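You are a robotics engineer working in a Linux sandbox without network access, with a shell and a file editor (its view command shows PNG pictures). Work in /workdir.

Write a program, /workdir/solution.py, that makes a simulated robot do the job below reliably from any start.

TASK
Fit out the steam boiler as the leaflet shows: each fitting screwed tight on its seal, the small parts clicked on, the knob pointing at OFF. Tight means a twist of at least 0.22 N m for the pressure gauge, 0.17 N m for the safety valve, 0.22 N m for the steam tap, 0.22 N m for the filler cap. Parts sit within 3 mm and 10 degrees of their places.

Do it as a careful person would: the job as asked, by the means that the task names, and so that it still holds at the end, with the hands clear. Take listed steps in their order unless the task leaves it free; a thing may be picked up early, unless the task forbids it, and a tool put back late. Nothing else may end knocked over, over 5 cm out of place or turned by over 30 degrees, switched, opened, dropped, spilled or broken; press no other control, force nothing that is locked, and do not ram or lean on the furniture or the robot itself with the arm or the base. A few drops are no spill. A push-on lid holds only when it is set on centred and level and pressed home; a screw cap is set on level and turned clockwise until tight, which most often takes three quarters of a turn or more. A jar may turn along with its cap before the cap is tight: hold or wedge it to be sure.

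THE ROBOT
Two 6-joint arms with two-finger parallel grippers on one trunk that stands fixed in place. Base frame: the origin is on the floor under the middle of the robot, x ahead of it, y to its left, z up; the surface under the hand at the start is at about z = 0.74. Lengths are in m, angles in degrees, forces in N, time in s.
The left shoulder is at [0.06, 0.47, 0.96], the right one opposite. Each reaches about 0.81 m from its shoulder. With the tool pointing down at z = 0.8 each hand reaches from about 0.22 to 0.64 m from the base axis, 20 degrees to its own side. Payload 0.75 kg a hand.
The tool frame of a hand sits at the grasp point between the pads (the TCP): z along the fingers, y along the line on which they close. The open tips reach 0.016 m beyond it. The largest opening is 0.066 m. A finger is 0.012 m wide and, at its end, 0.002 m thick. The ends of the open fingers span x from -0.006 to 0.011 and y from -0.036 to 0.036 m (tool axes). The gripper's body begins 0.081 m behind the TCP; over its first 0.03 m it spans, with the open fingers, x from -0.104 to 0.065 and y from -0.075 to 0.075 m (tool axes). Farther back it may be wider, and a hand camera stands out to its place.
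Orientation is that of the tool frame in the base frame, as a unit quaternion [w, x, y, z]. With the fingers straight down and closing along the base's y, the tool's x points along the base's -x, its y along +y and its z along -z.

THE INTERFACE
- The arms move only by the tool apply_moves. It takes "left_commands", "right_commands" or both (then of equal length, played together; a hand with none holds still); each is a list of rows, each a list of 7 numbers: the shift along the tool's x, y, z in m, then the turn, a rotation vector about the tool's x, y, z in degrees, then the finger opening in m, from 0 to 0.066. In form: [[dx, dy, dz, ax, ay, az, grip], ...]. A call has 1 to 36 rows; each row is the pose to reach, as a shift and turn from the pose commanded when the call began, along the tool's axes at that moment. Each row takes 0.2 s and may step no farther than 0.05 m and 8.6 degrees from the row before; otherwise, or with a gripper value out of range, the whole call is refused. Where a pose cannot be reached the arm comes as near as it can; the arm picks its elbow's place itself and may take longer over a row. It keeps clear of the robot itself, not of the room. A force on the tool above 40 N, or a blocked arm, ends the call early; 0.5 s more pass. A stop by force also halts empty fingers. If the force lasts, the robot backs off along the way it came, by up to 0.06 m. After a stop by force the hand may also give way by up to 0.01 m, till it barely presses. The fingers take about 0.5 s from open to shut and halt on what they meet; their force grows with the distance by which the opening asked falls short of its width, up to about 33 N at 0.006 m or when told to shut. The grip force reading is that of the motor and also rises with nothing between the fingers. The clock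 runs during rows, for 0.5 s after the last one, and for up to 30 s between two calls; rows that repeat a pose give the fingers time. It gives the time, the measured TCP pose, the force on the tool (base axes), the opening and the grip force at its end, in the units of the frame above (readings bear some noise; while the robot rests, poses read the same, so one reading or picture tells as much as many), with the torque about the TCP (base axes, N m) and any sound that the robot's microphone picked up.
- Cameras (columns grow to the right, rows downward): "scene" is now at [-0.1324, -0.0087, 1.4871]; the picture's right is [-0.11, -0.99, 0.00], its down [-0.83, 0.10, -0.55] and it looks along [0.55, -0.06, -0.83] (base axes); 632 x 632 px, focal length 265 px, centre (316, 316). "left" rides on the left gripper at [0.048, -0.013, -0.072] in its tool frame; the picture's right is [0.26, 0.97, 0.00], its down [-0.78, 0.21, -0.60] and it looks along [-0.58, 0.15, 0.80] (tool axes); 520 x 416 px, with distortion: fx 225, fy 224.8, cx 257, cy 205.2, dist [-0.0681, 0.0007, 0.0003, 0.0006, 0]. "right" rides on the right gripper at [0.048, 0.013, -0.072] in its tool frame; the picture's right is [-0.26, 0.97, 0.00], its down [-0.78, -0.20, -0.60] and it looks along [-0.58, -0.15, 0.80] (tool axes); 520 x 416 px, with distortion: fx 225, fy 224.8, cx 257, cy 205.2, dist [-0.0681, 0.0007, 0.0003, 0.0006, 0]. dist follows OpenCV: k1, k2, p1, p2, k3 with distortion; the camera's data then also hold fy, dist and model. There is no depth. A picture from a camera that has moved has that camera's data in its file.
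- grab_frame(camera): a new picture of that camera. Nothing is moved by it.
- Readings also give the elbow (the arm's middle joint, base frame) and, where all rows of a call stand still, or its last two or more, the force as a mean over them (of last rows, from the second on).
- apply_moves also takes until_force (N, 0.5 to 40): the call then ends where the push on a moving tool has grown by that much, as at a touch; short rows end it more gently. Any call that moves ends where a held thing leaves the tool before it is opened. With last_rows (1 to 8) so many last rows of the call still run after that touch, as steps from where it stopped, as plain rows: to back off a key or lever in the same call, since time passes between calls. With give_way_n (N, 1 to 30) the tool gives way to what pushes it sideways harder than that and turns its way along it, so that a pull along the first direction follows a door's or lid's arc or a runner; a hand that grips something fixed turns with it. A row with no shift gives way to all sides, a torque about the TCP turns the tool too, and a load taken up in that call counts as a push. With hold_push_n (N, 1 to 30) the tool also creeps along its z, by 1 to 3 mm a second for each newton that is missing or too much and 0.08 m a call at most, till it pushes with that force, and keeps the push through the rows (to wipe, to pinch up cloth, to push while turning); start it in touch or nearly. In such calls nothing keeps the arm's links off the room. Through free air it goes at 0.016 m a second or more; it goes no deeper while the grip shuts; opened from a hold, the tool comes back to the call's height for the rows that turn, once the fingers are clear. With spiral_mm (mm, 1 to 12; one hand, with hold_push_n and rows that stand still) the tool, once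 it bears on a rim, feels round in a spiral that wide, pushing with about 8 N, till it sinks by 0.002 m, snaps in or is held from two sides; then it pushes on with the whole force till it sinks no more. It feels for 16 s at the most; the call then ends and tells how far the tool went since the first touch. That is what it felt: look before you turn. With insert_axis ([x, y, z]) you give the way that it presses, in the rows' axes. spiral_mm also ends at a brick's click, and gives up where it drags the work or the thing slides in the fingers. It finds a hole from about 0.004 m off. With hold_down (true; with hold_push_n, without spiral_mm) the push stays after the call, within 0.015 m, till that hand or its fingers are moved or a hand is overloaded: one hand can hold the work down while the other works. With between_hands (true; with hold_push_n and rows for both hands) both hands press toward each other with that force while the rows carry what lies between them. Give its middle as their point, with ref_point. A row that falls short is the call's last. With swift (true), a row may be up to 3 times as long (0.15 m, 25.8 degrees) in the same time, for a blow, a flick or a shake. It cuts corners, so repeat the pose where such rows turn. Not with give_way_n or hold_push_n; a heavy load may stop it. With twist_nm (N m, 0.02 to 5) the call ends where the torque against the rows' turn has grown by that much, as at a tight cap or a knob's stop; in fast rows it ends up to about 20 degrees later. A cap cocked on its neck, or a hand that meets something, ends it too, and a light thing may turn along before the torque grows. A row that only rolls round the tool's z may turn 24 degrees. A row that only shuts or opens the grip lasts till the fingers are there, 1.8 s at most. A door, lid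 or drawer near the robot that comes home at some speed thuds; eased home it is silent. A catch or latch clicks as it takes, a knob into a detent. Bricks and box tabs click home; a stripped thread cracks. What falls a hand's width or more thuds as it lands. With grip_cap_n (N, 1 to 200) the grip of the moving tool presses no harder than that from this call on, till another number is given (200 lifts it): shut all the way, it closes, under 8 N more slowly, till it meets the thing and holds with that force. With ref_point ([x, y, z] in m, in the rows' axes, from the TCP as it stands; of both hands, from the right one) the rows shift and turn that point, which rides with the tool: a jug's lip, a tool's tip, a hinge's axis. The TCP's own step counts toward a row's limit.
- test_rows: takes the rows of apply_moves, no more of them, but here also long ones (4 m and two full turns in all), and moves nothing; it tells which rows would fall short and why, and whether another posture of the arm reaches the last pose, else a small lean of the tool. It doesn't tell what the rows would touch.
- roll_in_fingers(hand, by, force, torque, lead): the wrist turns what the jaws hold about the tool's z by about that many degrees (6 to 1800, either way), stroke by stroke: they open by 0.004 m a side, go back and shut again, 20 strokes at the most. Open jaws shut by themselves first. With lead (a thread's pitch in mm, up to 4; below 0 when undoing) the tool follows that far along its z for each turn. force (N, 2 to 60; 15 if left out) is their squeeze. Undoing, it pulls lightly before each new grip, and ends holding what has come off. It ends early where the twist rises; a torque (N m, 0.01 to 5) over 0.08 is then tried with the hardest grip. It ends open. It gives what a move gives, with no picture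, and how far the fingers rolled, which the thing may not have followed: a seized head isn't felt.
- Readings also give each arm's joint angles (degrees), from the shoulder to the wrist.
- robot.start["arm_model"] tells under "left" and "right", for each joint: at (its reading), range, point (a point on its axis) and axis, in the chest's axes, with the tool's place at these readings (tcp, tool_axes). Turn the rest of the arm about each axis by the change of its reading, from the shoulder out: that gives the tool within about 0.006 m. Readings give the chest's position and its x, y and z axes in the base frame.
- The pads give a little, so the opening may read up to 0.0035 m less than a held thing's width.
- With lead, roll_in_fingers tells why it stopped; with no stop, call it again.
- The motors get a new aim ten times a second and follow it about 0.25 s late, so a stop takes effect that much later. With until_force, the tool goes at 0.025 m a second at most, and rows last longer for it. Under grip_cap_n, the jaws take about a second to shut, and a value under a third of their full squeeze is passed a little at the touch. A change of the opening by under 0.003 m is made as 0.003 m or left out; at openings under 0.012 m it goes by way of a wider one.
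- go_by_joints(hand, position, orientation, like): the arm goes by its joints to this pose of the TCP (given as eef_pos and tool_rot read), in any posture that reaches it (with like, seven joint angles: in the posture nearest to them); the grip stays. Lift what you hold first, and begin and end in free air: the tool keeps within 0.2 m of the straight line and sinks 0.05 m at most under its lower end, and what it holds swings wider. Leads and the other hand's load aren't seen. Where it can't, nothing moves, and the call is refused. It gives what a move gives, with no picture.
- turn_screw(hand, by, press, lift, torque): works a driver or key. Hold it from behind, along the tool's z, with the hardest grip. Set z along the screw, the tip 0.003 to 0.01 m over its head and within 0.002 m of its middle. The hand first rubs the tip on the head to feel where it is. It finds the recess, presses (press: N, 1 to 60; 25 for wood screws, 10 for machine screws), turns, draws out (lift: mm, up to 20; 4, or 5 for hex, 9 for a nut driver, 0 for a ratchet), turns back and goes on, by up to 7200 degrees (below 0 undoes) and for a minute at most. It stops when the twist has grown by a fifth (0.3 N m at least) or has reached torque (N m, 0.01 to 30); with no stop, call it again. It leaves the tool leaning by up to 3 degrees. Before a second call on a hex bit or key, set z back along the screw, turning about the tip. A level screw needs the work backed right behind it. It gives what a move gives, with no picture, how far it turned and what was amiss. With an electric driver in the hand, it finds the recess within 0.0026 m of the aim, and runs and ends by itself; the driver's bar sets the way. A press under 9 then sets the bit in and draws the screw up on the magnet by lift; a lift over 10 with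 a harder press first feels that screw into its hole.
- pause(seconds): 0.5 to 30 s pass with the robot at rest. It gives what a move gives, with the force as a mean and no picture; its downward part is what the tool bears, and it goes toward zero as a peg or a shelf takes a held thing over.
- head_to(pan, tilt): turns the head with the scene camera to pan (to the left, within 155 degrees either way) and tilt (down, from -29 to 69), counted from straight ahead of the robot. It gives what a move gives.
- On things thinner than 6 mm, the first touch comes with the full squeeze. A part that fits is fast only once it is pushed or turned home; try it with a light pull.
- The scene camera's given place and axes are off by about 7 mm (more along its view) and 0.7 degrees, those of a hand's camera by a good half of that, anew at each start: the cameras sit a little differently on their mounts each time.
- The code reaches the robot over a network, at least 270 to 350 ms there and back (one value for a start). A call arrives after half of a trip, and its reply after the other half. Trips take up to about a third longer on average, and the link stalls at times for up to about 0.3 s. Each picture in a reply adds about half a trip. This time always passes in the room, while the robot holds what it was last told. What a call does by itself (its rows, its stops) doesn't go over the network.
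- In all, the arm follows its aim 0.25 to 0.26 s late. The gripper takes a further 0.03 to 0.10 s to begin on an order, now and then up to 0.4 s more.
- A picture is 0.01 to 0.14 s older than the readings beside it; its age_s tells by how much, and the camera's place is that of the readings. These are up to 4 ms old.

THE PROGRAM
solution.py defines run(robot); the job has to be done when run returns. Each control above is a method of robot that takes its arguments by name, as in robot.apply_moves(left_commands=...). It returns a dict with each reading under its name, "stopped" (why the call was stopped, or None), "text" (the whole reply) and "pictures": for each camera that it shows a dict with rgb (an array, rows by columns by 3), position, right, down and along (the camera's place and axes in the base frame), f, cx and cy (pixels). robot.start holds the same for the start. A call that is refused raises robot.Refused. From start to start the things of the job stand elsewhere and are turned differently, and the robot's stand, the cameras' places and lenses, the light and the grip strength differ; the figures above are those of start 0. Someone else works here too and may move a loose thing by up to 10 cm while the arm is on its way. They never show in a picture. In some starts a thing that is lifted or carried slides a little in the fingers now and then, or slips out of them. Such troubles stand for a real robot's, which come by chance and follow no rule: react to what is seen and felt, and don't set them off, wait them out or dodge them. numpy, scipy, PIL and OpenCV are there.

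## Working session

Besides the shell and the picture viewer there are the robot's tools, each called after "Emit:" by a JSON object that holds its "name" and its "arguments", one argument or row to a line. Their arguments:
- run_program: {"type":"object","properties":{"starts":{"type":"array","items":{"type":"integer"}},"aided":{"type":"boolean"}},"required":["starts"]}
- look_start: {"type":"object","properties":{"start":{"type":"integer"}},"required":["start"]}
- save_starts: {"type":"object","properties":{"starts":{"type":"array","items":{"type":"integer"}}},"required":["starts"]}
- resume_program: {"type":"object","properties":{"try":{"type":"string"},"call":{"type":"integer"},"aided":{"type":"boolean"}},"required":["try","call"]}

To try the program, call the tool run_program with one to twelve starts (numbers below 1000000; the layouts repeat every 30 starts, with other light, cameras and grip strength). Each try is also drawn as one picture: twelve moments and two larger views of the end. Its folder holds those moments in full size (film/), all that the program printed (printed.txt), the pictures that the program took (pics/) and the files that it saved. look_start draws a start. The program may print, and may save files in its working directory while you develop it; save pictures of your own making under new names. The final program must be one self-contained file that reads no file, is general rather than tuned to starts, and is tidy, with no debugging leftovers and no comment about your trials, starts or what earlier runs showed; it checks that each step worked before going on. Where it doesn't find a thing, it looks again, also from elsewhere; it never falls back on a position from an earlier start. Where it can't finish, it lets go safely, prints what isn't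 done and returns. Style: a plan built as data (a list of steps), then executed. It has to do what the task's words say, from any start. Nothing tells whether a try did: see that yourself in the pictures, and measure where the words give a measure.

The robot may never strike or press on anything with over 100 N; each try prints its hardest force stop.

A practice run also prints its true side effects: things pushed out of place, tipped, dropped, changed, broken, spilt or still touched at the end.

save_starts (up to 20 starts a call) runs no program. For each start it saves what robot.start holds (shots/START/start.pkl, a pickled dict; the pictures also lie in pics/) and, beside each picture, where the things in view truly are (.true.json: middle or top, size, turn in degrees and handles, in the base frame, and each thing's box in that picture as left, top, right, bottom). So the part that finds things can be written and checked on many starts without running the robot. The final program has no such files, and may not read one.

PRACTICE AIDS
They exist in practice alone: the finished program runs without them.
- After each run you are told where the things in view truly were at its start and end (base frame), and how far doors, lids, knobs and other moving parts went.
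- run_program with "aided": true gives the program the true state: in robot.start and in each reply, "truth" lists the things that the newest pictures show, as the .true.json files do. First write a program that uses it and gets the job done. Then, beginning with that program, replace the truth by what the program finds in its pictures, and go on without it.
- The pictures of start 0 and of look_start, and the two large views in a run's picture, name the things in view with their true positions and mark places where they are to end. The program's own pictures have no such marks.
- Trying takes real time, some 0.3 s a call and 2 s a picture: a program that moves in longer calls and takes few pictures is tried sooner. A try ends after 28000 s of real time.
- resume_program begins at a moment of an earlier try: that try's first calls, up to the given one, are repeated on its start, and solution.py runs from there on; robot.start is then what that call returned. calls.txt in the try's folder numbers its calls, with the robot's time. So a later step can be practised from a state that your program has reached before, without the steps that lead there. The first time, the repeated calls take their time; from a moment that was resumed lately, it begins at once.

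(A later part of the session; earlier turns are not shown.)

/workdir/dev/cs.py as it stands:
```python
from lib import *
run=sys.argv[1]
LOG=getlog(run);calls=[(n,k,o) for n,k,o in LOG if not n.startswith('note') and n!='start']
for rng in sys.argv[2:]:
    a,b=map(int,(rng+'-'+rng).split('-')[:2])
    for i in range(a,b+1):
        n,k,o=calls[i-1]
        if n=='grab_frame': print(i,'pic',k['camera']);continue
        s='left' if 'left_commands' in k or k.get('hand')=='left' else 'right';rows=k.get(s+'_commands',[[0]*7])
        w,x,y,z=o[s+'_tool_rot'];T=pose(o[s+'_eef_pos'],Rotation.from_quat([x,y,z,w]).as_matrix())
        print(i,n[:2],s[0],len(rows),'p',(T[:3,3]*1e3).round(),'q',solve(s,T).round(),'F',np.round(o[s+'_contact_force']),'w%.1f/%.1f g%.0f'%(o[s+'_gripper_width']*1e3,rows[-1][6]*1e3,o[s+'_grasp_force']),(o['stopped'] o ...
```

```bash
cd /workdir; cat src/i_grasps.py src/j_hands.py
```

```text
# ---------------------------------------------------------------------------- choosing how to take a thing

HOVER = 0.04
DESCENT = list(shift(z=np.array([0, 0.015, HOVER])))
REGRASP_COST = 2.0
TAKEABLE = 4.0
SHOVE = 0.035
ATTITUDES = np.array([(tilt, azimuth, roll) for tilt in range(0, 66, 8) for roll in range(0, 360, 20)
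                      for azimuth in range(-60, 61, 15 if tilt else 360)], float).T
Grasp = namedtuple('Grasp', 'arm hold tool point index')
Pusher = namedtuple('Pusher', 'arm width end load')
Shove = namedtuple('Shove', 'cost pusher tool way', defaults=[None] * 3)


def awkwardness(arm, tools, width, bulks, moves=DESCENT):
    """The cost of each tool pose, with these moves from it; infinite where there is no reach or no room."""
    cost = (angle_between(tools[:, :3, 2], -UP) / 60) ** 2
    cost[cost > 1.4] = np.inf
    spare, room = np.full(len(tools), 99.0), np.full(len(tools), 1.0)
    q = arm.joints_for(tools)
    cost += ramp(q[:, 2], 70, 40) ** 2 + ramp(q[:, 4], 35, 15) ** 2
    for move in moves:
        open_ = np.isfinite(cost)
        spare[open_] = np.minimum(spare[open_], slack(arm.joints_for(move @ tools[open_])))
        cost[spare < 0] = np.inf
    for move in moves:
        open_ = np.isfinite(cost)
        if open_.any():
            room[open_] = np.minimum(room[open_], clearance(move @ tools[open_], hand_balls(width), bulks))
        cost[room < 1.5 * MM] = np.inf
    return cost + ramp(spare, 16, 0) ** 2 + 2 * ramp(room, 9 * MM, 0) ** 2


def pusher(arm, rake=None, in_hand=None):
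    """A hand's shut fingertips, or the top end of a part that it holds by the foot."""
    if rake is None:
        return Pusher(arm, 0, TIP - 4 * MM * UP, hand_balls(0)[:12])
    return Pusher(arm, rake.holds[-1].width, apply(in_hand, (rake.height - 3 * MM) * UP), rake.surface(in_hand))


class Planner(Mover):
    """Chooses the arm, the grasp, and any shove or stop on the table by which a thing gets to its place."""

    def grasp_costs(self, holds, T, bulks, play=0.005, dropping=False):
        """The cost of each grasp on a thing at pose T, by arm, hold, lean and azimuth."""
        costs = np.full((2, len(holds), len(LEANS), len(AZIMUTHS)), np.inf, np.float32)
        for i, arm in enumerate(self.arms.values()):
            for j, hold in enumerate(holds):
                tools = above(T, max(0, MM - hold.low) * dropping) @ hold.tools[hold.fits.any(1)]
                costs[i, j, hold.fits.any(1)] = awkwardness(arm, tools.reshape(-1, 4, 4), hold.opening(play),
                                                            bulks).reshape(tools.shape[:2]) + 0.3 * j
        return costs

    def grasp_at(self, holds, index):
        side, kind, lean, azimuth = index
        hold = holds[kind]
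        return Grasp(self.arms[SIDES[side]], hold, hold.tools[lean, azimuth], hold.points[lean], tuple(index))

    def best_grasp(self, hold, T, bulks, across):
        """The easiest grasp without play; its fingers close square to a level direction, if one is given."""
        costs = self.grasp_costs([hold], T, bulks, 0) + 5 * ((T @ hold.tools)[..., :3, 1] @ across) ** 2
        if np.isinf(costs.min()):
            raise Trouble('there is no room for a hand')
        return self.grasp_at([hold], np.unravel_index(costs.argmin(), costs.shape))

    def by_spin(self, thing, T, spins, bulks, dropping=False):
        """The poses that T gives at these steps of spin, and what each grasp costs there."""
        costs = self.grasp_costs(thing.holds, T, bulks, 0.004, dropping)
        return [(T @ rot('z', AZIMUTHS[k]), np.roll(costs, -k, -1)) for k in spins]

    def free_spots(self, thing, bulks):
        """Free places on the table: one between the arms and one in front of each."""
        points = np.c_[GRID[8::3, ::3].reshape(-1, 2), np.full(GRID[8::3, ::3].size // 2, TABLE + 0.01)]
        inland = -TABLE_TOP.moved(self.boiler).distance(points) - 0.015
        room = np.min([inland] + [bulk.distance(points) for bulk in bulks], 0) - thing.shape.radius
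        crowding = np.where(room > 0.006, 0.08 * ramp(room, 0.05, 0), np.inf)
        far = [norm(points - SHOULDER[side], axis=1) for side in SIDES]
        wishes = [np.maximum(*far)] + [norm(points[:, :2] - (0.42, 0.33 * SIGN[side]), axis=1) / 3 for side in SIDES]
        return [points[np.argmin(wish + crowding), :2] for wish in wishes]

    def stops(self, thing, bulks, dropping, tilts=None):
        """The poses in which the thing could be set down on its way, with the grasps' costs."""
        found = []
        for x, y in self.free_spots(thing, bulks):
            for tilt in tilts or thing.tilts:
                T = thing.resting(tilt, 0, 0, TABLE)
                spins = [k for k, spin in enumerate(AZIMUTHS) if thing.lowest(T @ rot('z', spin)) > TABLE - 2 * MM]
                for yaw in [0] if tilt == 0 else range(0, 360 * (tilt < 160), 30):
                    found += self.by_spin(thing, shift(x, y) @ rot('z', yaw) @ T, spins, bulks, dropping)
        return found

    def taking_costs(self, thing, T, bulks):
        """The costs of the grasps that fit. A rising hand strays along its reach, so rings are best pinched across it."""
        costs = np.where([hold.fits for hold in thing.holds], self.grasp_costs(thing.holds, T, bulks), np.inf)
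        hold = thing.holds[0]
        if hold.loose:
            for i, side in enumerate(SIDES):
                costs[i, 0] += ((T @ hold.tools)[..., :3, 1] @ unit(T[:3, 3] - SHOULDER[side])) ** 2
            costs[:, 0] += 2 * ramp(np.abs(LEANS[:, None]), 30, 60)
            if thing.lowest(T) < self.floor(apply(T, thing.shape.corners)[:, :2]).min() - hold.low * abs(T[2, 2]):
                costs[:, 0] = np.inf
        return costs

    def plan_transfer(self, thing, goals, bulks):
        """The first carry of the cheapest way to one of the goals: its cost, the grasp, the pose to set the
        thing at, and whether that is a goal."""
        taking = self.taking_costs(thing, thing.T, bulks)
        own = np.where([hold.fits for hold in thing.holds], 0, np.inf).astype(np.float32)
        places, onward = goals, 2 * np.array([cost for _, cost in goals]) + own
        for side, kind, lean, _ in thing.tried:
            onward[:, side, kind, max(lean - 1, 0):lean + 2] += 1.5
        if (taking + onward).min() > REGRASP_COST + 1:
            stops = self.stops(thing, bulks, False)
            places, retaking = goals + stops, np.array([cost for _, cost in stops]) + own
            setting = np.array([cost for _, cost in self.stops(thing, bulks, True)]) + own \
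                if thing.name in PEG_SEATS else retaking
            for _ in range(2):
                rest = (retaking + onward.min(0)).min((1, 2, 3, 4), keepdims=True)
                onward = np.vstack([onward[:len(goals)], setting + rest + REGRASP_COST])
        total = taking + onward
        place, *index = np.unravel_index(total.argmin(), total.shape)
        return total.min(), self.grasp_at(thing.holds, index), places[place][0], place < len(goals)

    def escapes(self, thing, bulks):
        """The straight ways along which a thing could slide to where it can be taken: cost, direction and length."""
        points, edge, found = thing.surface(above(thing.T, 3 * MM))[:, :3], TABLE_TOP.moved(self.boiler), []
        least = min(0, *(bulk.distance(points).min() for bulk in bulks)) - MM
        for way in rot('z', AZIMUTHS)[:, :3, 0]:
            for length in np.arange(0.02, 0.2, 0.02):
                swept = points + way * np.array([length, length - 0.01])[:, None, None]
                if min(bulk.distance(swept).min() for bulk in bulks) < least or edge.distance(swept).max() > -0.015:
                    break
                cost = self.taking_costs(thing, pose(way * length) @ thing.T, bulks).min()
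                if cost < TAKEABLE - 0.4:
                    found.append((length / SHOVE + cost / 2, way, length))
                    break
        return sorted(found, key=lambda escape: escape[0])

    def shove_at(self, pusher, thing, T, way, bulks, bound=np.inf):
        """The easiest shove along a way for a thing at pose T: low down and with room to spare, if that can be."""
        own, heights = [bulk.moved(T) for bulk in thing.bulks], thing.surface(T)[:, 2]
        moves, balls = np.array(DESCENT + [pose(way * SHOVE)]), np.vstack([pusher.load, hand_balls(pusher.width)])
        best = Shove(bound)
        for rise in np.arange(0, max(np.ptp(heights) - 0.014, MM), 0.005):
            line = np.r_[apply(T, thing.shape.centre)[:2], heights.min() + 0.011 + rise] - np.outer(range(80), way * MM)
            room = np.min([bulk.distance(line + lift * UP) for bulk in own for lift in (0, 0.01, 0.02)], 0)
            for standoff, handicap in ((0.018, 70 * rise), (0.012, 70 * rise + 0.5)):
                if handicap > best.cost or room[0] > -MM:
                    break
                tools = from_above(pusher.arm.side, line[np.argmax(room > standoff)], *ATTITUDES) @ pose(-pusher.end)
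                costs = awkwardness(pusher.arm, tools, pusher.width, bulks, moves) + handicap
                for i in np.argsort(costs)[:min(60, np.sum(costs < best.cost))]:
                    path = moves @ tools[i]
                    if min(clearance(path[:-1], balls, own).min(), clearance(path, pusher.load, bulks).min()) > 2 * MM:
                        best = Shove(costs[i], pusher, tools[i], way)
                        break
        return best if best.pusher else Shove(np.inf)

    def plan_shove(self, pusher, thing, escapes, bulks):
        """The first shove along the cheapest escape that this pusher can see through."""
        best = Shove(np.inf)
        for cost, way, length in escapes:
            first = self.shove_at(pusher, thing, thing.T, way, bulks, 2 * (best.cost - cost))
            last = pose(way * (length - 0.025)) @ thing.T
            if first.pusher and (length < 0.05 or self.shove_at(pusher, thing, last, way, bulks).pusher):
                best = first._replace(cost=cost + first.cost / 2)
        return best

    def rake_costs(self, rake, thing, escapes, bulks):
        """For each grasp on the rake, the cost of shoving the thing clear with it."""
        hold, costs = rake.holds[-1], np.full((2, len(rake.holds), len(LEANS), len(AZIMUTHS)), np.inf, np.float32)
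        for i, arm in enumerate(self.arms.values()):
            for lean in np.flatnonzero(hold.fits.any(1)):
                costs[i, -1, lean] = self.plan_shove(pusher(arm, rake, inverse(hold.tools[lean, 0])), thing, escapes, bulks).cost
        return costs - min(costs.min(), 99)


# ---------------------------------------------------------------------------- taking and setting down


def unspun(T, like):
    """T turned about its own axis to be as near as it can to another pose."""
    return T @ rot('z', heading(T[:3, :3].T @ like[:3, 0]))


def on_boiler(site, height):
    """The pose, in the boiler's frame, of an upright thing on a site with its lower end that high (mm)."""
    return shift(*np.array([*SITES[site], height]) * MM)


class Handler(Planner):
    """Takes things, carries them and sets them down, looking before and after."""

    def set_grip(self, arm, width, force=200):
        arm.grip = width
        arm.command([arm.aim], wait=1, grip_cap_n=force)

    def shut(self, arm, thing, hold, force):
        self.set_grip(arm, 0, force)
        if abs(arm.width + 0.0015 - hold.width) > 0.0045:
            raise Trouble(f'the fingers missed the {thing.name}')

    def slide(self, arm, T, pace=0.3):
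        arm.insist(arm.slide(T, pace=pace))

    def rise(self, arm, height=HOVER, pace=0.3):
        self.slide(arm, arm.tool_at(lifted(arm, arm.q, height)), pace)

    def hover(self, arm, T, opening):
        """Brings an empty hand to just above a tool pose."""
        arm.grip = arm.spread = opening
        self.go(arm, arm.joints_for(above(T, HOVER)))

    def merit(self, thing, T, view, outlines, shape=None):
        """How well a fit is borne out by edges and colours."""
        backdrop, T = Backdrop(view, self.bodies(view, [thing])), inverse(self.camera(view)) @ T
        return agreement(outlines) + 0.3 * backdrop.overlap(shape or thing.shape, T[None])[0]

    def refit(self, thing, T, views, doubt):
        """Fits a thing that is close to T, whichever way its spout or its mark points."""
        T, outlines = self.refine(thing, T, views, doubt, reaches=(8, 6, 4, 3, 2, 2))
        if thing.period == 360:
            return self.refine(thing, self.best_spin(thing, T, views, thing.shape), views, doubt, reaches=(4, 2))
        return T, outlines

    def confirm(self, thing, views):
        """Refits a resting thing to close views of it."""
        doubt = self.rest_doubt(thing, thing.T, 0.003, 4) * [1, 1, 1, 1.5, 1.5, 1, 1]
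        T, outlines = self.refit(thing, thing.T, views, doubt)
        merit = self.merit(thing, T, views[-1], outlines)
        if merit < 0.5:
            wider = self.try_at(thing, thing.T, [Backdrop(view, self.bodies(view, [thing])) for view in views])
            merit, T = wider if wider[0] > merit + 0.05 else (merit, T)
        if merit < FAINT:
            raise Trouble(f'the {thing.name} is not where it was')
        thing.T = T

    def cradle(self, thing, grasp, target):
        """Closes lightly on a ring. Where that pins it to its peg, the hand tries a little farther round."""
        arm, hold, opening = grasp.arm, grasp.hold, grasp.hold.opening(0.006)
        others = thing.T @ rot('z', np.array([22, -22, 11, -11, 0])) @ inverse(thing.T) @ target
        others = list(others[np.isfinite(awkwardness(arm, others, opening, self.bulks([thing])))])
        for width in hold.width + 0.2 * MM * np.arange(6):
            self.set_grip(arm, width + 0.004)
            self.set_grip(arm, width)
            if arm.width < width + 0.004 and (arm.squeeze < hold.loose or not on_peg(thing, thing.T)):
                return
            self.set_grip(arm, opening)
            target = others.pop(0) if others else target
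            self.slide(arm, above(target, 0.006), 0.2)
            arm.home_in(target, grasp.point, 0.6 * MM)
        raise Trouble(f'the {thing.name} does not come free between the fingers')

    def take(self, thing, grasp):
        arm, hold, planned, views = grasp.arm, grasp.hold, thing.T, []
        self.hover(arm, planned @ grasp.tool, hold.opening(0.007))
        for height in (0.016, 0.008):
            views.append(self.look(arm))
            self.confirm(thing, views)
            target = (unspun(thing.T, planned) if hold.any_spin else thing.T) @ grasp.tool
            if norm(gap(target, planned @ grasp.tool)[3:]) > 35:
                raise Trouble(f'the {thing.name} lies otherwise than it seemed')
            self.slide(arm, above(target, height), 0.1)
        arm.home_in(target, grasp.point, (0.6 if hold.loose else 0.8) * MM)
        if hold.loose:
            self.cradle(thing, grasp, target)
        else:
            self.shut(arm, thing, hold, thing.squeeze)
        in_hand = inverse(arm.tool) @ thing.T
        off_centre = (apply(in_hand, hold.middle) - apply(inverse(grasp.tool), hold.middle))[1]
        arm.held, arm.grasp, arm.in_hand = thing, grasp, shift(y=-off_centre) @ in_hand
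        if hold.loose:
            arm.ease_up(7 * MM, grasp.point)
        self.rise(arm, pace=0.12)
        view = self.look(arm)
        try:
            self.check_hand(arm, view)
        except Trouble:
            self.confirm(thing, [view])
            arm.held = None
            raise Trouble(f'the {thing.name} has stayed where it was') from None

    def check_hand(self, arm, view):
        """Measures how the held thing sits between the fingers."""
        thing, back, guess, pivot = arm.held, inverse(arm.mount), arm.in_hand, arm.grasp.hold.middle
        doubt = np.array([2 * MM, 0.5 * MM, 2 * MM, 1.5, 5, 1.5, 4])
        shapes, fits = [thing.shape], []
        if arm.cradling:
            most = np.ptp(thing.shape.corners[:, 0]) - arm.width
            shapes = [thing.shape.squashed(guess[1, :3], max(0, most - less * MM)) for less in (0, 1.2, 2.4, 3.6)]
        for shape in shapes:
            target = (view, shape, lambda x: back @ vary(guess, pivot, x), self.bodies(view, [thing]))
            x, _, outlines = fit([target], np.diag(doubt) ** 2, reaches=(9, 7, 5, 3, 2, 2))
            T = vary(guess, pivot, x)
            fits.append((self.merit(thing, arm.tool @ T, view, outlines, shape), T))
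        merit, T = max(fits, key=lambda found: found[0])
        if merit < (0.5 if arm.cradling else 0.15):
            raise Trouble(f'the {thing.name} is not seen in the hand')
        arm.in_hand = view.in_hand = T

    def let_go(self, arm):
        thing = arm.held
        thing.T, arm.held = arm.tool @ arm.in_hand, None
        self.set_grip(arm, arm.grasp.hold.opening(0.004), thing.squeeze)
        self.rise(arm)

    def landing(self, arm, place):
        """The tool pose that sets the held thing at a place, as nearly so as leaves the hand room and reach."""
        thing, planned, bulks = arm.held, place @ arm.grasp.tool, self.bulks()
        slip, pivot = gap(place @ inverse(arm.in_hand), planned), apply(planned, arm.grasp.point)
        for share in (1, 0.6, 0.3, 0):
            T = nudge(planned, slip * share * [0, 0, 0, 1, 1, 1], pivot)
            T = pose(apply(place, thing.middle) - apply(T @ arm.in_hand, thing.middle)) @ T
            tips = apply(T, hand_balls(arm.width)[:6, :3] * np.array([[[1, 1, 1]], [[1, -1, 1]]]))[..., 2].min()
            T = above(T, TABLE - min(thing.lowest(T @ arm.in_hand) + 0.5 * MM, tips))
            if clearance(T, hand_balls(arm.width + 0.008), bulks)[0] > MM and slack(arm.joints_for(T)) > -3:
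                break
        return T

    def set_down(self, arm, place, looking=True):
        """Sets the held thing on the table."""
        thing = arm.held
        self.go(arm, arm.joints_for(above(self.landing(arm, place), HOVER)))
        if looking:
            self.check_hand(arm, self.look(arm))
        target = self.landing(arm, place)
        try:
            self.slide(arm, above(target, 0.01), 0.15)
            arm.sink(target, apply(arm.in_hand, thing.middle))
        except Trouble:
            if arm.held.lowest(arm.tool @ arm.in_hand) > TABLE + 0.025:
                raise
            arm.relax()
        self.let_go(arm)
        thing.T = pose((thing.centre - apply(place, thing.middle)) * [1, 1, 0]) @ place
        if looking:
            self.confirm(thing, [self.look(arm)])

    def bring(self, thing, goals):
        """Gets a thing into a hand that suits one of the goals, which are poses with the costs of the grasps there;
        returns that arm and that pose."""
        self.dislodge(thing)
        for _ in range(5):
            cost, grasp, place, final = self.plan_transfer(thing, goals, self.bulks([thing]))
            if np.isinf(cost):
                raise Trouble(f'no hand can bring the {thing.name} to its place')
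            self.take(thing, grasp)
            if final:
                return grasp.arm, place
            self.set_down(grasp.arm, place)
        raise Trouble(f'the {thing.name} does not come to lie well')

    def move_aside(self, thing):
        self.dislodge(thing)
        self.set_down(*self.bring(thing, self.stops(thing, self.bulks(), True, thing.tilts[:1])))

    def takeable(self, thing):
        return thing.T is not None and not thing.fitted \
            and self.taking_costs(thing, thing.T, self.bulks([thing])).min() < TAKEABLE

    def shove(self, thing, shove):
        arm, planned, end = shove.pusher.arm, thing.centre, shove.pusher.end
        arm.grip = 0
        self.go(arm, arm.joints_for(above(shove.tool, HOVER)))
        view = self.look(arm)
        if arm.held is not None:
            self.check_hand(arm, view)
            end = pusher(arm, arm.held, arm.in_hand).end
        with suppress(Trouble):  # the pusher may hide the thing
            self.confirm(thing, [view])
        start = pose((thing.centre - planned) * [1, 1, 0]) @ shove.tool @ pose(shove.pusher.end - end)
        self.slide(arm, above(start, 0.015), 0.1)
        arm.sink(start, end)
        self.slide(arm, pose(shove.way * SHOVE) @ start, 0.05)
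        self.slide(arm, pose(shove.way * (SHOVE - 0.01) + UP * HOVER) @ start, 0.15)
        self.find(thing, [thing.centre + shove.way * (SHOVE - 0.01)], [self.look(arm)])

    def dislodge(self, thing):
        """Shoves a thing that no hand can take till one can: with the fingertips, or else with a long part as a rake.
        Parts that are in the way of that are moved aside."""
        shoves = 0
        while not self.takeable(thing):
            bulks, shoves = self.bulks([thing]), shoves + 1
            escapes = self.escapes(thing, bulks)
            shove = min((self.plan_shove(pusher(arm, arm.held, arm.in_hand), thing, escapes, bulks)
                         for arm in self.arms.values()), key=lambda shove: shove.cost)
            if shove.pusher and shoves < 16:
                self.shove(thing, shove)
            elif self.taking_costs(thing, thing.T, bulks).min() < np.inf:
                break
            elif shoves >= 16 or not self.get_help(thing, escapes):
                raise Trouble(f'no hand can get at the {thing.name}')
        if shoves:
            self.clear_hands()

    def get_help(self, thing, escapes):
        """Takes a rake with which the thing can be shoved, or else moves its nearest neighbour aside."""
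        self.clear_hands()
        for rake in (self.things[name] for name in RAKES):
            if self.takeable(rake):
                goals = [(rake.T, self.rake_costs(rake, thing, escapes, self.bulks([thing, rake])))]
                if self.plan_transfer(rake, goals, self.bulks([rake]))[0] < np.inf:
                    return self.bring(rake, goals)
        for other in sorted(self.placed([thing]), key=lambda other: norm(other.centre - thing.centre)):
            if norm(other.centre - thing.centre) < 0.2 and other.holds and not on_peg(other, other.T) and self.takeable(other):
                self.move_aside(other)
                return True
        return False

    def clear_hands(self):
        """Gets the hands empty and up in free air; returns the places where what they held may be."""
        places = []
        for arm in self.arms.values():
            thing, low = arm.held, arm.tool[2, 3] < 0.98
            if low or thing is not None:
                arm.relax()
            if thing is not None:
                places.append(apply(arm.tool @ arm.in_hand, thing.middle))
                arm.held = thing if arm.width > 0.002 else None
            if arm.held is None and arm.grip < arm.spread:
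                self.set_grip(arm, arm.spread)
            if low and not arm.slide(arm.tool_at(lifted(arm, arm.q, HOVER)), pace=0.12):
                arm.relax()
                arm.held = None
                self.set_grip(arm, arm.spread)
                self.rise(arm, pace=0.12)
            if arm.held is not None:
                cost, place = min(((costs[arm.grasp.index], T) for T, costs in self.stops(thing, self.bulks(), True)),
                                  key=lambda stop: stop[0])
                self.set_down(arm, place if np.isfinite(cost) else thing.T, looking=False)
                places.append(thing.centre)
            if arm.tool[2, 3] < 0.96:
                self.travel(arm, lifted(arm, arm.q, 0.08), None)
        return places

    def boiler_seen(self, view, site):
        """The boiler's pose as this one view shows it, which holds for small moves of that arm."""
        guess, back, centre = self.boiler, inverse(self.camera(view)), np.r_[SITES[site], 0] * MM
        doubt, others = np.diag([1.5 * MM] * 3 + [0.5] * 3 + [0.01]) ** 2, self.boiler_target(view)[3]

        def place(x):
            return back @ vary(guess, centre, x)

        x = fit([(view, BOILER_MARKS, place, others + [(BOILER_CASE, back @ guess)])], doubt, reaches=(7, 5, 3, 2))[0]
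        return vary(guess, centre, fit([(view, BOILER, place, others)], doubt, x, (2, 2))[0])

    def sight(self, arm, site, rest):
        """Looks at the held thing and the boiler; returns the tool pose that puts the thing at a pose on a site."""
        view = self.look(arm)
        self.check_hand(arm, view)
        target = self.boiler_seen(view, site) @ rest @ inverse(arm.in_hand)
        if clearance(target, hand_balls(arm.width), self.bulks())[0] < -3 * MM or slack(arm.joints_for(target)) < -6:
            raise Trouble(f'the {arm.held.name} sits badly in the hand')
        return target

    def line_up(self, arm, site, rest, entry):
        """Brings the held thing over a site, its lower end just above the entry; returns the tool pose at which
        it would rest there in a pose given in the boiler's frame."""
        clear = entry - arm.held.lowest(rest)
        self.go(arm, arm.joints_for(above(self.boiler @ rest @ inverse(arm.in_hand), clear + 0.03)))
        for tries in range(4):
            for height, across in ((14, 3), (4, 1.5), (3, 0.45)):
                target = self.sight(arm, site, rest)
                arm.home_in(above(target, clear + height * MM), arm.in_hand[:3, 3], across * MM)
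            if norm(arm.error(target, arm.in_hand[:3, 3])[:2]) < (0.7 + 0.3 * tries) * MM:
                return target
            self.rise(arm, 0.022)
        raise Trouble(f'the {arm.held.name} does not come into line')

    def inspect(self, arm, thing, site):
        """Looks for a thing at each height at which it may be on its site; returns its pose from that site."""
        view = self.look(arm)
        seen = self.boiler_seen(view, site) @ inverse(self.boiler)
        doubt, best = np.array([0.8 * MM, 0.8 * MM, 2.5 * MM, 4, 4, 0.1, 8]), (0.0, None)
        for start in sorted(thing.haunts, key=lambda T: abs(T[2, 3] - thing.T[2, 3])):
            if best[0] < SURE or thing.name in PEG_SEATS:
                T, outlines = self.refit(thing, seen @ unspun(start, thing.T), [view], doubt)
                best = max(best, (self.merit(thing, T, view, outlines), T), key=lambda found: found[0])
        merit, T = best
        if merit < FAINT:
            raise Trouble(f'the {thing.name} is not seen on its site')
        thing.T = inverse(seen) @ T
        return inverse(self.boiler @ on_boiler(site, 0)) @ thing.T
```

```bash
cd /workdir; cat src/k_mates.py src/l_plan.py src/m_run.py; cat dev/hlp.py dev/e30.py
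```

```text
# ---------------------------------------------------------------------------- fitting things on the boiler

THREAD_TURN = 1080
MOST_TWIST = 0.3
TRIES = 7


class Fitter(Handler):
    """The ways in which a part goes on: each takes up the work wherever it stands."""

    def is_on(self, thing, step):
        T = inverse(self.boiler @ on_boiler(step.site, 0)) @ thing.T
        highest = max((step.entry + step.rest) / 2, step.rest + 4) * MM
        return not thing.jammed and norm(T[:2, 3]) < 3 * MM and T[2, 3] < highest \
            and angle_between(T[:3, 2], UP) < (30 if thing.name in PEG_SEATS else 22)

    def check_seated(self, thing, step, T, within):
        if abs(T[2, 3] - step.seat * MM) > within or not self.is_on(thing, step):
            raise Trouble(f'the {thing.name} is not down on its seat')

    def fetch(self, thing, step):
        """Gets a part into a hand; returns that arm and the pose, in the boiler's frame, that it is to rest in."""
        thing.jammed, thing.turned = False, 0
        goal = self.boiler @ on_boiler(step.site, step.rest)
        arm, rest = self.bring(thing, self.by_spin(thing, goal, step.spins, self.bulks([thing])))
        thing.tried.append(arm.grasp.index)
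        return arm, inverse(self.boiler) @ rest

    def lay_ready(self, thing, step):
        """Moves a part into the open if no hand could take it once the parts before it are on the boiler."""
        before = {self.things[other.part]: self.boiler @ on_boiler(other.site, other.seat)
                  for other in FITTING[:[other.part for other in FITTING].index(step.part)]}
        bulks = self.bulks([thing, *before]) + [bulk.moved(T) for other, T in before.items() for bulk in other.bulks]
        if self.taking_costs(thing, thing.T, bulks).min() > TAKEABLE - 0.4:
            self.move_aside(thing)

    def insert(self, thing, step):
        """Brings a part and slides it on till it rests, feeling round where it does not go on at once; returns
        the arm and the tool pose at which the part would be home."""
        (arm, rest), depth = self.fetch(thing, step), (step.entry - step.rest) * MM
        for _ in range(3):
            target, end = self.line_up(arm, step.site, rest, step.entry * MM), arm.in_hand[:3, 3]
            left = arm.sink(target, end, patience=2)
            if left > depth / 2:
                target = arm.rub(target, end)
                left = arm.sink(target, end, patience=2)
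            if left < depth / 2:
                return arm, pose(UP * (step.seat - step.rest) * MM - arm.error(target, end)[:3] * [1, 1, 0]) @ target
            arm.relax()
            self.rise(arm, 0.025)
        raise Trouble(f'the {thing.name} does not go on')

    def press(self, thing, step, width, across=0 * UP, aside=0 * UP, **forces):
        """Presses a part home with the fingertips that far apart (mm); returns the arm and the height left."""
        hold, seat = Hold(thing.height / MM, width, 0, leans=(0, 60)), self.boiler @ on_boiler(step.site, step.seat)
        bulks = [bulk for bulk in self.bulks([thing]) if norm(bulk.T[:2, 3] - seat[:2, 3]) > 0.002]
        grasp = self.best_grasp(hold, seat, bulks, across)
        arm, clear = grasp.arm, (step.rest - step.seat + 4) * MM
        self.hover(arm, above(seat @ grasp.tool, clear - 0.015), hold.width)
        for height, within in ((0.01, 3 * MM), (0, 0.8 * MM)):
            target = self.boiler_seen(self.look(arm), step.site) @ inverse(self.boiler) @ pose(aside) @ seat @ grasp.tool
            arm.home_in(above(target, clear + height), grasp.point, within)
        left = arm.push(target, grasp.point, **forces)
        self.rise(arm)
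        self.set_grip(arm, WIDE)
        thing.T = unspun(above(seat, max(left, 0)), thing.T)
        return arm, left

    def slip_over(self, thing, step):
        """Slips a ring over the tip of its stud, and lets go only when it is seen to be in line."""
        arm, rest = self.fetch(thing, step)
        target = self.line_up(arm, step.site, rest, step.entry * MM)
        for _ in range(4):
            arm.sink(above(target, -MM), arm.in_hand[:3, 3], patience=2)
            target = self.sight(arm, step.site, rest)
            error = arm.error(target, arm.in_hand[:3, 3])
            if norm(error[:2]) < 1.1 * MM and norm(error[3:5]) < 15:
                self.let_go(arm)
                return self.inspect(arm, thing, step.site)
            arm.home_in(above(target, -error[2]), arm.in_hand[:3, 3], 0.3 * MM)
        raise Trouble(f'the {thing.name} does not come into line')

    def lay_seal(self, thing, step):
        """Lays a seal on its stud and presses it down, on its high and its low side if it is tilted or binds."""
        radius, hinge = thing.shape.corners[:, 0].max() / MM, 0 * UP
        if not self.is_on(thing, step):
            self.slip_over(thing, step)
        for _ in range(5):
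            if not self.is_on(thing, step):
                raise Trouble(f'the {thing.name} is not on its stud')
            slope = thing.T[:3, 2] * [1, 1, 0]
            hinge = unit(np.cross(UP, slope)) if norm(slope) > 0.17 else hinge
            arm, left = self.press(thing, step, 2 * radius - 8.2, hinge, slope * thing.height, hardest=21, enough=12)
            T, hinge = self.inspect(arm, thing, step.site), arm.tool[:3, 1]
            if left < 2 * MM:
                return self.check_seated(thing, step, T, 3.5 * MM)
        thing.jammed = True
        raise Trouble(f'the {thing.name} does not go down')

    def drop_in(self, thing, step):
        arm, _ = self.insert(thing, step)
        self.let_go(arm)
        self.check_seated(thing, step, self.inspect(arm, thing, step.site), 3 * MM)

    def click_on(self, thing, step):
        """Pushes a part on while it is held, and if that brings no click, harder from above."""
        arm = self.arms['left']
        clicks, seat = arm.clicks, self.boiler @ on_boiler(step.site, step.seat)
        try:
            if not thing.clicked and not self.is_on(thing, step):
                arm, target = self.insert(thing, step)
                if arm.clicks == clicks:
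                    arm.push(target, arm.in_hand[:3, 3], hardest=18)
                self.let_go(arm)
            for _ in range(3):
                if thing.clicked or arm.clicks > clicks:
                    thing.T = unspun(seat, thing.T)
                    return
                arm, left = self.press(thing, step, 0, hardest=33)
                if left < -3 * MM:
                    raise Trouble(f'the {thing.name} is not on its site')
        finally:
            thing.clicked |= arm.clicks > clicks
        thing.jammed = not thing.clicked
        raise Trouble(f'the {thing.name} does not click')

    def best_stroke(self, thing):
        """The grasp from which the longest easy turn can be made, and that turn."""
        hold = thing.holds[0]
        costs = np.where(hold.fits, self.grasp_costs([hold], thing.T, self.bulks([thing])), np.inf)
        worst, options = costs, []
        for steps in range(1, 21):
            worst = np.maximum(worst, np.roll(costs, steps, -1))
            options.append((worst.min() + 8 / steps, steps, worst.argmin()))
        cost, steps, index = min(options)
        if np.isinf(cost):
            raise Trouble(f'there is no room to turn the {thing.name}')
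        return self.grasp_at([hold], np.unravel_index(index, costs.shape)), 15 * steps

    def surround(self, grasp, T, site):
        """Brings open fingers down round a part at pose T; returns how its arm's camera would correct T."""
        arm = grasp.arm
        self.hover(arm, T @ grasp.tool, grasp.hold.opening(0.005))
        for height, across in ((0.012, 3 * MM), (0, 1.2 * MM)):
            seen = self.boiler_seen(self.look(arm), site) @ inverse(self.boiler)
            arm.home_in(above(seen @ T @ grasp.tool, height), grasp.point, across)
        return seen

    def swing(self, grasp, T, start, end, lead=0.0, **options):
        """Turns the hand clockwise round the axis of pose T; returns the angle that it got to."""
        arm, angles = grasp.arm, np.linspace(start, end, int(abs(end - start) / 2) + 2)
        path = arm.joints_for(T @ shift(z=-lead * (angles - start) / 360) @ rot('z', -angles) @ grasp.tool)
        return end if arm.follow(path[1:], **options) else angles[np.abs(path - arm.q).sum(1).argmin()]

    def tighten(self, thing, step):
        """Turns a part stroke by stroke, till two strokes end with the twist asked for, over what idle ones read.
        The grip is such that it slips before the thread can come to harm."""
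        def place():
            height = step.seat + (step.rest - step.seat) * max(0, 1 - thing.turned / THREAD_TURN)
            return unspun(self.boiler @ on_boiler(step.site, height), start)

        start, hold, lead = thing.T, thing.holds[0], (step.rest - step.seat) * MM * 360 / THREAD_TURN
        thing.T = place()
        grasp, stroke = self.best_stroke(thing)
        arm, seen, firm = grasp.arm, self.surround(grasp, place(), step.site), 0
        angle = self.swing(grasp, seen @ place(), 0, stroke, pace=0.6) if thing.turned > THREAD_TURN / 2 else 0
        idle = [arm.twist(thing.T)] * (angle == stroke)
        for extra in range(-THREAD_TURN // stroke - 3, 8):
            begin = max(0, stroke - 60) if firm or extra > 0 else 0
            if arm.in_step and angle != begin:
                self.swing(grasp, seen @ place(), angle, begin, pace=0.9)
            T = place() @ rot('z', -begin)
            if not arm.in_step or norm(arm.error(seen @ T @ grasp.tool, grasp.point)[:3]) > 4 * MM:
                self.rise(arm)
                seen = self.surround(grasp, T, step.site)
            self.shut(arm, thing, hold, (1 + 0.1 * max(extra, 0)) / hold.width)
            angle = self.swing(grasp, seen @ place(), begin, stroke, lead, pace=0.6, twist_nm=MOST_TWIST)
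            thing.turned, thing.T = thing.turned + angle - begin, thing.T @ rot('z', begin - angle)
            if arm.in_step and thing.turned < 0.85 * THREAD_TURN:
                idle.append(arm.twist(thing.T))
            elif thing.turned > 0.9 * THREAD_TURN or extra > 0:
                firm += 'torque' in arm.stop or arm.in_step and arm.twist(thing.T) - np.median(idle or [0.3]) > step.twist
            if not arm.in_step:
                arm.relax()
            self.set_grip(arm, hold.opening(0.004))
            if firm == 2:
                thing.T = place()
                self.rise(arm)
                return self.set_grip(arm, WIDE)
        thing.turned, thing.jammed = 0, thing.misses > 1
        raise Trouble(f'the {thing.name} does not come tight')

    def screw_on(self, thing, step):
        if not self.is_on(thing, step):
            self.let_go(self.insert(thing, step)[0])
        self.tighten(thing, step)

    def click_and_point(self, thing, step):
        """Clicks a knob on, and turns it till its mark points along the boiler's x."""
        self.click_on(thing, step)
        for _ in range(6):
            grasp, stroke = self.best_stroke(thing)
            arm, T = grasp.arm, thing.T @ rot('z', -stroke / 2)
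            self.hover(arm, T @ grasp.tool, WIDE)
            off = heading(self.inspect(arm, thing, step.site)[:3, 0])
            if abs(off) < 4:
                return
            T = unspun(self.boiler @ on_boiler(step.site, step.seat), T)
            seen = self.surround(grasp, T, step.site)
            self.shut(arm, thing, grasp.hold, thing.squeeze)
            angle = self.swing(grasp, seen @ T, 0, np.clip(off, -stroke / 2, stroke / 2), pace=0.2, twist_nm=MOST_TWIST)
            thing.T = thing.T @ rot('z', -angle)
            arm.relax()
            self.set_grip(arm, grasp.hold.opening(0.004))
            self.rise(arm)
        raise Trouble(f'the {thing.name} does not point at OFF')

    def carry_out(self, step):
        """Does a step; after a trouble it clears the hands, finds the part again and goes on from there."""
        thing = self.things[step.part]
        heights = np.linspace(step.seat, step.entry, int((step.entry - step.seat) / 5) + 2)
        thing.haunts = [self.boiler @ on_boiler(step.site, height) for height in heights]
        if thing.name in PEG_SEATS:
            inner = norm(thing.shape.corners[:, :2], axis=1).min()
            for tilt in rot('y', np.array([20, 55])):  # hanging from the tip
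                hang = shift(inner * (1 - tilt[0, 0]) - 0.75 * MM, 0, -0.85 * inner * tilt[0, 2]) @ tilt
                thing.haunts += list(self.boiler @ on_boiler(step.site, step.entry) @ rot('z', AZIMUTHS[::3]) @ hang)
        for thing.misses in range(TRIES):
            try:
                if thing.misses or thing.T is None:
                    places = [self.boiler[:3, 3] if thing.T is None else thing.centre] + self.clear_hands()
                    if not thing.clicked and thing.turned < 180:
                        self.find(thing, places)
                step.action(self, thing, step)
                thing.fitted = step.action is not Fitter.lay_ready
                return True
            except Trouble as trouble:
                print(f'{step.part}, try {thing.misses + 1}: {trouble}')
                if isinstance(trouble, Hopeless):
                    break
        return False

    def withdraw(self):
        """Sets down what is held and takes both hands clear."""
        for _ in range(3):
            try:
                self.clear_hands()
                for side, arm in self.arms.items():
                    self.travel(arm, self.rest_posture(side), None)
                return
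            except Trouble as trouble:
                print(f'withdrawing: {trouble}')


# ---------------------------------------------------------------------------- the job

# Heights are in mm over the boiler's top, for a part's lower end: where it enters its site, where it comes to
# rest by its own weight, and where it sits when it is home. The twist, in N m, makes a fitting tight; the spins
# are the steps of AZIMUTHS by which a part may be turned on its site.
Step = namedtuple('Step', 'action part site entry rest seat twist spins', defaults=[0, range(len(AZIMUTHS))])
FITTING = [
    Step(Fitter.lay_seal, 'black seal', 'WATER', 30.8, 30.0, 4.6),
    Step(Fitter.lay_seal, 'green seal', 'STEAM', 22.8, 22.0, 4.6),
    Step(Fitter.lay_seal, 'red seal', 'SAFETY', 22.8, 21.5, 4.6),
    Step(Fitter.lay_seal, 'blue seal', 'GAUGE', 22.8, 21.5, 4.6),
    Step(Fitter.drop_in, 'strainer', 'WATER', 30.8, 8.8, 8.8),
    Step(Fitter.screw_on, 'filler cap', 'WATER', 30.8, 14.6, 8.6, twist=0.22),
    Step(Fitter.screw_on, 'safety valve', 'SAFETY', 22.8, 13.1, 8.6, twist=0.17),
    Step(Fitter.screw_on, 'steam tap', 'STEAM', 22.8, 13.1, 8.6, twist=0.22),
    Step(Fitter.screw_on, 'pressure gauge', 'GAUGE', 22.8, 13.1, 8.6, twist=0.22),
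    Step(Fitter.click_on, 'red handwheel', 'STEAM', 66.1, 56.5, 55.0),
    Step(Fitter.click_on, 'green lens', 'green post', 8.6, 2.5, 0.0),
    Step(Fitter.click_on, 'red lens', 'red post', 8.6, 2.5, 0.0),
    Step(Fitter.click_on, 'blue stopper', 'OUTLET', 20.0, 5.0, 2.9),
    Step(Fitter.click_and_point, 'heat knob', 'knob pin', 11.8, 2.5, 0.0, spins=[0]),
]
PLAN = [step._replace(action=Fitter.lay_ready) for step in FITTING[6:] + FITTING[4:6]] + FITTING


def run(robot):
    fitter = Fitter(robot)
    try:
        fitter.survey()
        for step in PLAN:
            if not fitter.carry_out(step) and step in FITTING:
                break
    except Trouble as trouble:
        print(f'surveying: {trouble}')
    if fitter.leaflet is not None:
        fitter.withdraw()
    missing = [step.part for step in FITTING if not fitter.things[step.part].fitted]
    print('Not fitted: ' + ', '.join(missing) if missing else 'The boiler is fitted out.')
def fresh(robot,ck=None):
    W=Fitter(robot)
    if ck: load(W,ck)
    else: W.survey();save(W,'survey');print('missing',[n for n,t in W.things.items() if t.T is None])
    return W
def held(W): return W.arms['left' if W.arms['left'].held else 'right']
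def simple(W,names=None,stop=False,limit=3800,plan=None):
    out=[];broken=set()
    for step in plan or PLAN:
        ready=step.action is Fitter.lay_ready;tag=('ready ' if ready else '')+step.part
        if (names is None or step.part in names) and not W.things[step.part].fitted and W.robot.time<limit and step.site not in broken:
            c=ncalls();print('==',tag,'t%.0f c%d'%(W.robot.time,c));CUR[0]=step.part
            try:
                ok=W.carry_out(step)
                if ok and ncalls()>c: save(W,tag.replace(' ','_'))
                if not ok: print('FAILED',tag);W.withdraw()
            except Exception: print(traceback.format_exc());ok=False;out.append('EXC')
            if not ok: broken.add(step.site)
            if not ok or W.things[step.part].misses or ready and ncalls()>c: out.append('%s %s'%(tag,'FAILED' if not ok else '+%d'%W.things[step.part].misses))
            if stop and not ok: break
    W.withdraw();s='END t%.0f cpu %.0f c%d %s'%(W.robot.time,time.process_time(),ncalls(),'; '.join(out));say(s);print(s)
NAMES=[s.part for s in FITTING]
GR=[]
@hook(Handler,'set_grip')
def _(old,W,arm,w,*a):
    old(W,arm,w,*a);GR.append((w,arm.width,arm.squeeze))
@hook(Handler,'cradle')
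def _(old,W,th,g,T):
    GR.clear()
    try: old(W,th,g,T)
    finally: print('  cradle',' '.join('%.1f>%.1f/%.1f'%(a*1e3,b*1e3,c) for a,b,c in GR[1::3]))
def main(robot):
    global TRIES;TRIES=4
    simple(fresh(robot),plan=FITTING[:4],limit=1000)
```

```bash
cd /workdir; ls dev/e*.py | wc -l; grep -l "seal" dev/e*.py | xargs ls -la --time-style=+%H:%M | awk '{print $6,$5,$7}' | sort | tr '\n' ';'; ls runs | cut -c1-3 | uniq -c | tr '\n' ' ' | sed 's/  */ /g'; ls *.md dev/*.md 2>/dev/null
```

```text
39
02:21 4482 dev/e4.py;06:23 1569 dev/e7.py;06:27 1232 dev/e11.py;07:08 778 dev/e12.py;10:21 97 dev/e21.py;10:42 955 dev/e23.py;10:42 971 dev/e23a.py;12:12 2325 dev/e26.py;16:57 15171 dev/ed1.py;16:57 2436 dev/ed2.py;16:59 4110 dev/ed3.py;21:10 1508 dev/e31.py;21:10 8016 dev/ed5.py;21:32 7047 dev/ed6.py;21:50 2155 dev/e32.py; 1 002 1 004 1 005 1 006 1 007 1 008 4 009 2 010 1 011 12 012 1 013 1 014 1 015 1 016 1 017 1 018 1 019 1 020 1 021 1 022 1 023 1 024 1 025 1 026 1 027 1 028 1 029 1 030 1 031 1 032 1 033 1 034 1 035 1 036 1 037 1 038 1 039 1 040 1 041 4 042 1 043 1 044 1 045 1 046 1 047 1 048 1 049 1 050 1 051 1 052 1 053 1 054 1 055 1 056 1 057 1 058 1 059 1 060 1 061 1 062 3 063 1 064 1 065 1 066 5 067 6 068 6 069 12 070 12 071 12 072 12 073 12 074 6 075 
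```

```bash
cd /workdir/dev; python3 cs.py 075_start37 108-113 | cut -c1-400; python3 cs.py 075_start37 178-183 | cut -c1-400; cat rec.py | head -70
```

```text
108 ap l 2 p [545. 434. 767.] q [-4. 41. 85.  0. 53.  5.] F [ 3. -1.  3.] w64.2/64.1 g0 
109 ap l 2 p [544. 435. 767.] q [-4. 41. 85.  0. 53.  5.] F [-8.  1.  1.] w47.7/46.1 g4 
110 ap l 4 p [541. 435. 807.] q [-4. 37. 85.  0. 58.  4.] F [ 6. -1. -0.] w46.5/46.1 g0 in row 4 (left hand): the held thing left the tool; the comman
111 go l 1 p [541. 435. 807.] q [-4. 37. 85.  0. 59.  4.] F [-6. -0. -2.] w46.5/0.0 g0 
112 ap l 1 p [541. 435. 808.] q [-4. 37. 85.  0. 59.  4.] F [ 4. -1. -7.] w46.5/46.1 g0 
113 pic left
178 ap l 2 p [535. 434. 767.] q [-5. 40. 89.  1. 51.  6.] F [-8.  1.  4.] w64.5/64.1 g0 
179 ap l 2 p [535. 435. 767.] q [-5. 40. 89.  1. 51.  6.] F [-9.  0.  3.] w47.7/46.1 g10 
180 ap l 2 p [534. 435. 808.] q [-5. 35. 88.  1. 56.  6.] F [ 6. -1.  0.] w45.0/46.1 g0 in row 2 (left hand): the held thing left the tool; the comman
181 go l 1 p [534. 435. 808.] q [-5. 35. 88.  1. 56.  6.] F [-7. -0. -4.] w45.0/0.0 g1 
182 ap l 1 p [537. 435. 812.] q [-5. 35. 87.  1. 57.  6.] F [-7.  0. -5.] w45.3/46.1 g0 
183 pic left


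import pickle, time, traceback
np.set_printoptions(precision=2, suppress=True, linewidth=200)
LOG=[]
class Rec:
    def __init__(s,r): s._r=r;s.start=r.start;s.Refused=r.Refused;s.last=r.start;s.truth={};LOG.append(('start',{},s._strip(r.start)))
    def _strip(s,o):
        d={k:v for k,v in o.items() if k!='pictures'}
        t=o.get('truth') or []
        if isinstance(t,dict): t=t.get('things',[])
        for a in t: s.truth[a['name']]=a
        if 'time' in o: s.time=o['time']
        d['pictures']={c:{k:v for k,v in p.items() if k!='rgb'} for c,p in o.get('pictures',{}).items()};return d
    def __getattr__(s,n):
        def f(**k):
            o=getattr(s._r,n)(**k);LOG.append((n,k,s._strip(o)));s.last=o
            if o.get('stopped') and 'left the tool' not in o['stopped'] and 'torque grew' not in o['stopped'] or 'out of reach' in o['text']: print('!!',ncalls(),(o.get('stopped') or str(extra(o)))[:90])
            return o
        return f
def extra(o): return [l for l in o['text'].split('\n') if not l.startswith(('left_','right_','chest','head pan','time','left joints allow','right joints allow'))]
def note(tag,**k): LOG.append(('note:'+tag,k,{}))
import builtins
say=builtins.print
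TRACE=open('trace.txt','w')
def print(*a,**k): say(*a,**k,file=TRACE,flush=True)
def run(robot):
    try: main(Rec(robot))
    except Exception: say(traceback.format_exc()[-1000:]);print(traceback.format_exc())
    finally: pickle.dump(LOG,open('log.pkl','wb'))
TN=lambda n:n.replace('blue stopper','blue outlet stopper').replace(' lens',' lamp lens')
def ncalls(): return sum(1 for n,_,_ in LOG if not n.startswith('note') and n!='start')+Rec.base
Rec.base=0
def save(W,tag):
    d=dict(errors=W.errors,doubt=W.doubt,boiler_guess=W.boiler_guess,leaflet=W.leaflet,call=ncalls(),truth=W.robot.truth,
        things={n:(t.T,t.fitted) for n,t in W.things.items()},arms={s:(a.aim,a.in_step,a.lean,a.grip,a.held and (a.held.name,a.grasp.index),a.in_hand) for s,a in W.arms.items()},
        first={s:(dict(rgb=v.rgb,f=v.focal[0],fy=v.focal[1],cx=v.middle[0],cy=v.middle[1],dist=v.distortion),None) for s,v in W.first_views.items()})
    pickle.dump(d,open('ck_%s.pkl'%tag,'wb'));print('ck',tag,d['call'])
def load(W,path):
    d=pickle.load(open('/workdir/runs/%s/ck_%s.pkl'%tuple(path.split(':')),'rb'));W.adopt(d['errors'],d['doubt']);W.boiler_guess,W.leaflet=d['boiler_guess'],d['leaflet'];Rec.base=d['call']
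    if hasattr(W.robot,'truth'): W.robot.truth={**d['truth'],**W.robot.truth}
    for n,(T,f) in d['things'].items(): W.things[n].T,W.things[n].fitted=T,f
    for s,a in W.arms.items(): a.aim,a.in_step,a.lean,a.grip,h,a.in_hand=d['arms'][s];a.held=h and W.things[h[0]];a.grasp=h and W.grasp_at(a.held.holds,h[1])
    for s,(p,m) in d['first'].items(): v=W.first_views[s]=View(p);v.side,v.width,v.held,v.window=s,WIDE,None,None
import sys
VERBOSE=False;CUR=[''];MERIT=[0]
E6=np.array([1e3,1e3,1e3,1,1,1])
def hook(cls,name):
    def deco(f):
        old=getattr(cls,name);setattr(cls,name,lambda *a,**k:f(old,*a,**k))
    return deco
def tr(W,n): t=W.robot.truth.get(TN(n),{});return '%s y%s t%s'%(t.get('centre'),t.get('yaw'),t.get('tilt'))
def sounds(arm): return [l[:50] for l in extra(arm.reply) if l.strip() and 'stops so far' not in l][:2] or ''
def caller(n=3): return sys._getframe(n).f_code.co_name
@hook(Handler,'merit')
def _(old,W,th,T,v,outs,shape=None):
    m=old(W,th,T,v,outs,shape);MERIT.append(round(float(m),2));note('fit',kind=caller(),name=th.name,T=T,agree=agreement(outs),merit=m,errors=W.errors,boiler=W.boiler,side=v.side);return m
@hook(Handler,'check_hand')
def _(old,W,arm,v):
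    MERIT.clear();n=arm.held.name
    try: old(W,arm,v)
    except Trouble: print('   unseen c%d w%.1f'%(ncalls(),arm.width*1e3),MERIT,tr(W,n));raise
@hook(Handler,'take')
def _(old,W,th,g):
    print(' take %s c%d %s hold %d lean %.0f'%(th.name,ncalls(),g.arm.side,th.holds.index(g.hold),angle_between((th.T@g.tool)[:3,2],-UP)),tr(W,th.name));old(W,th,g)
    print('  held c%d w%.1f g%.0f'%(ncalls(),g.arm.width*1e3,g.arm.reply[g.arm.side+'_grasp_force']),MERIT,(gap(g.arm.in_hand@pose(g.hold.middle),inverse(g.tool)@pose(g.hold.middle))*E6).round(1))
@hook(Handler,'set_down')
def _(old,W,arm,place,**k):
    th=arm.held;old(W,arm,place,**k);print('  set c%d'%ncalls(),(th.centre*1e3).round(),'t%.0f'%angle_between(th.T[:3,2],UP),tr(W,th.name))
@hook(Handler,'sight')
```

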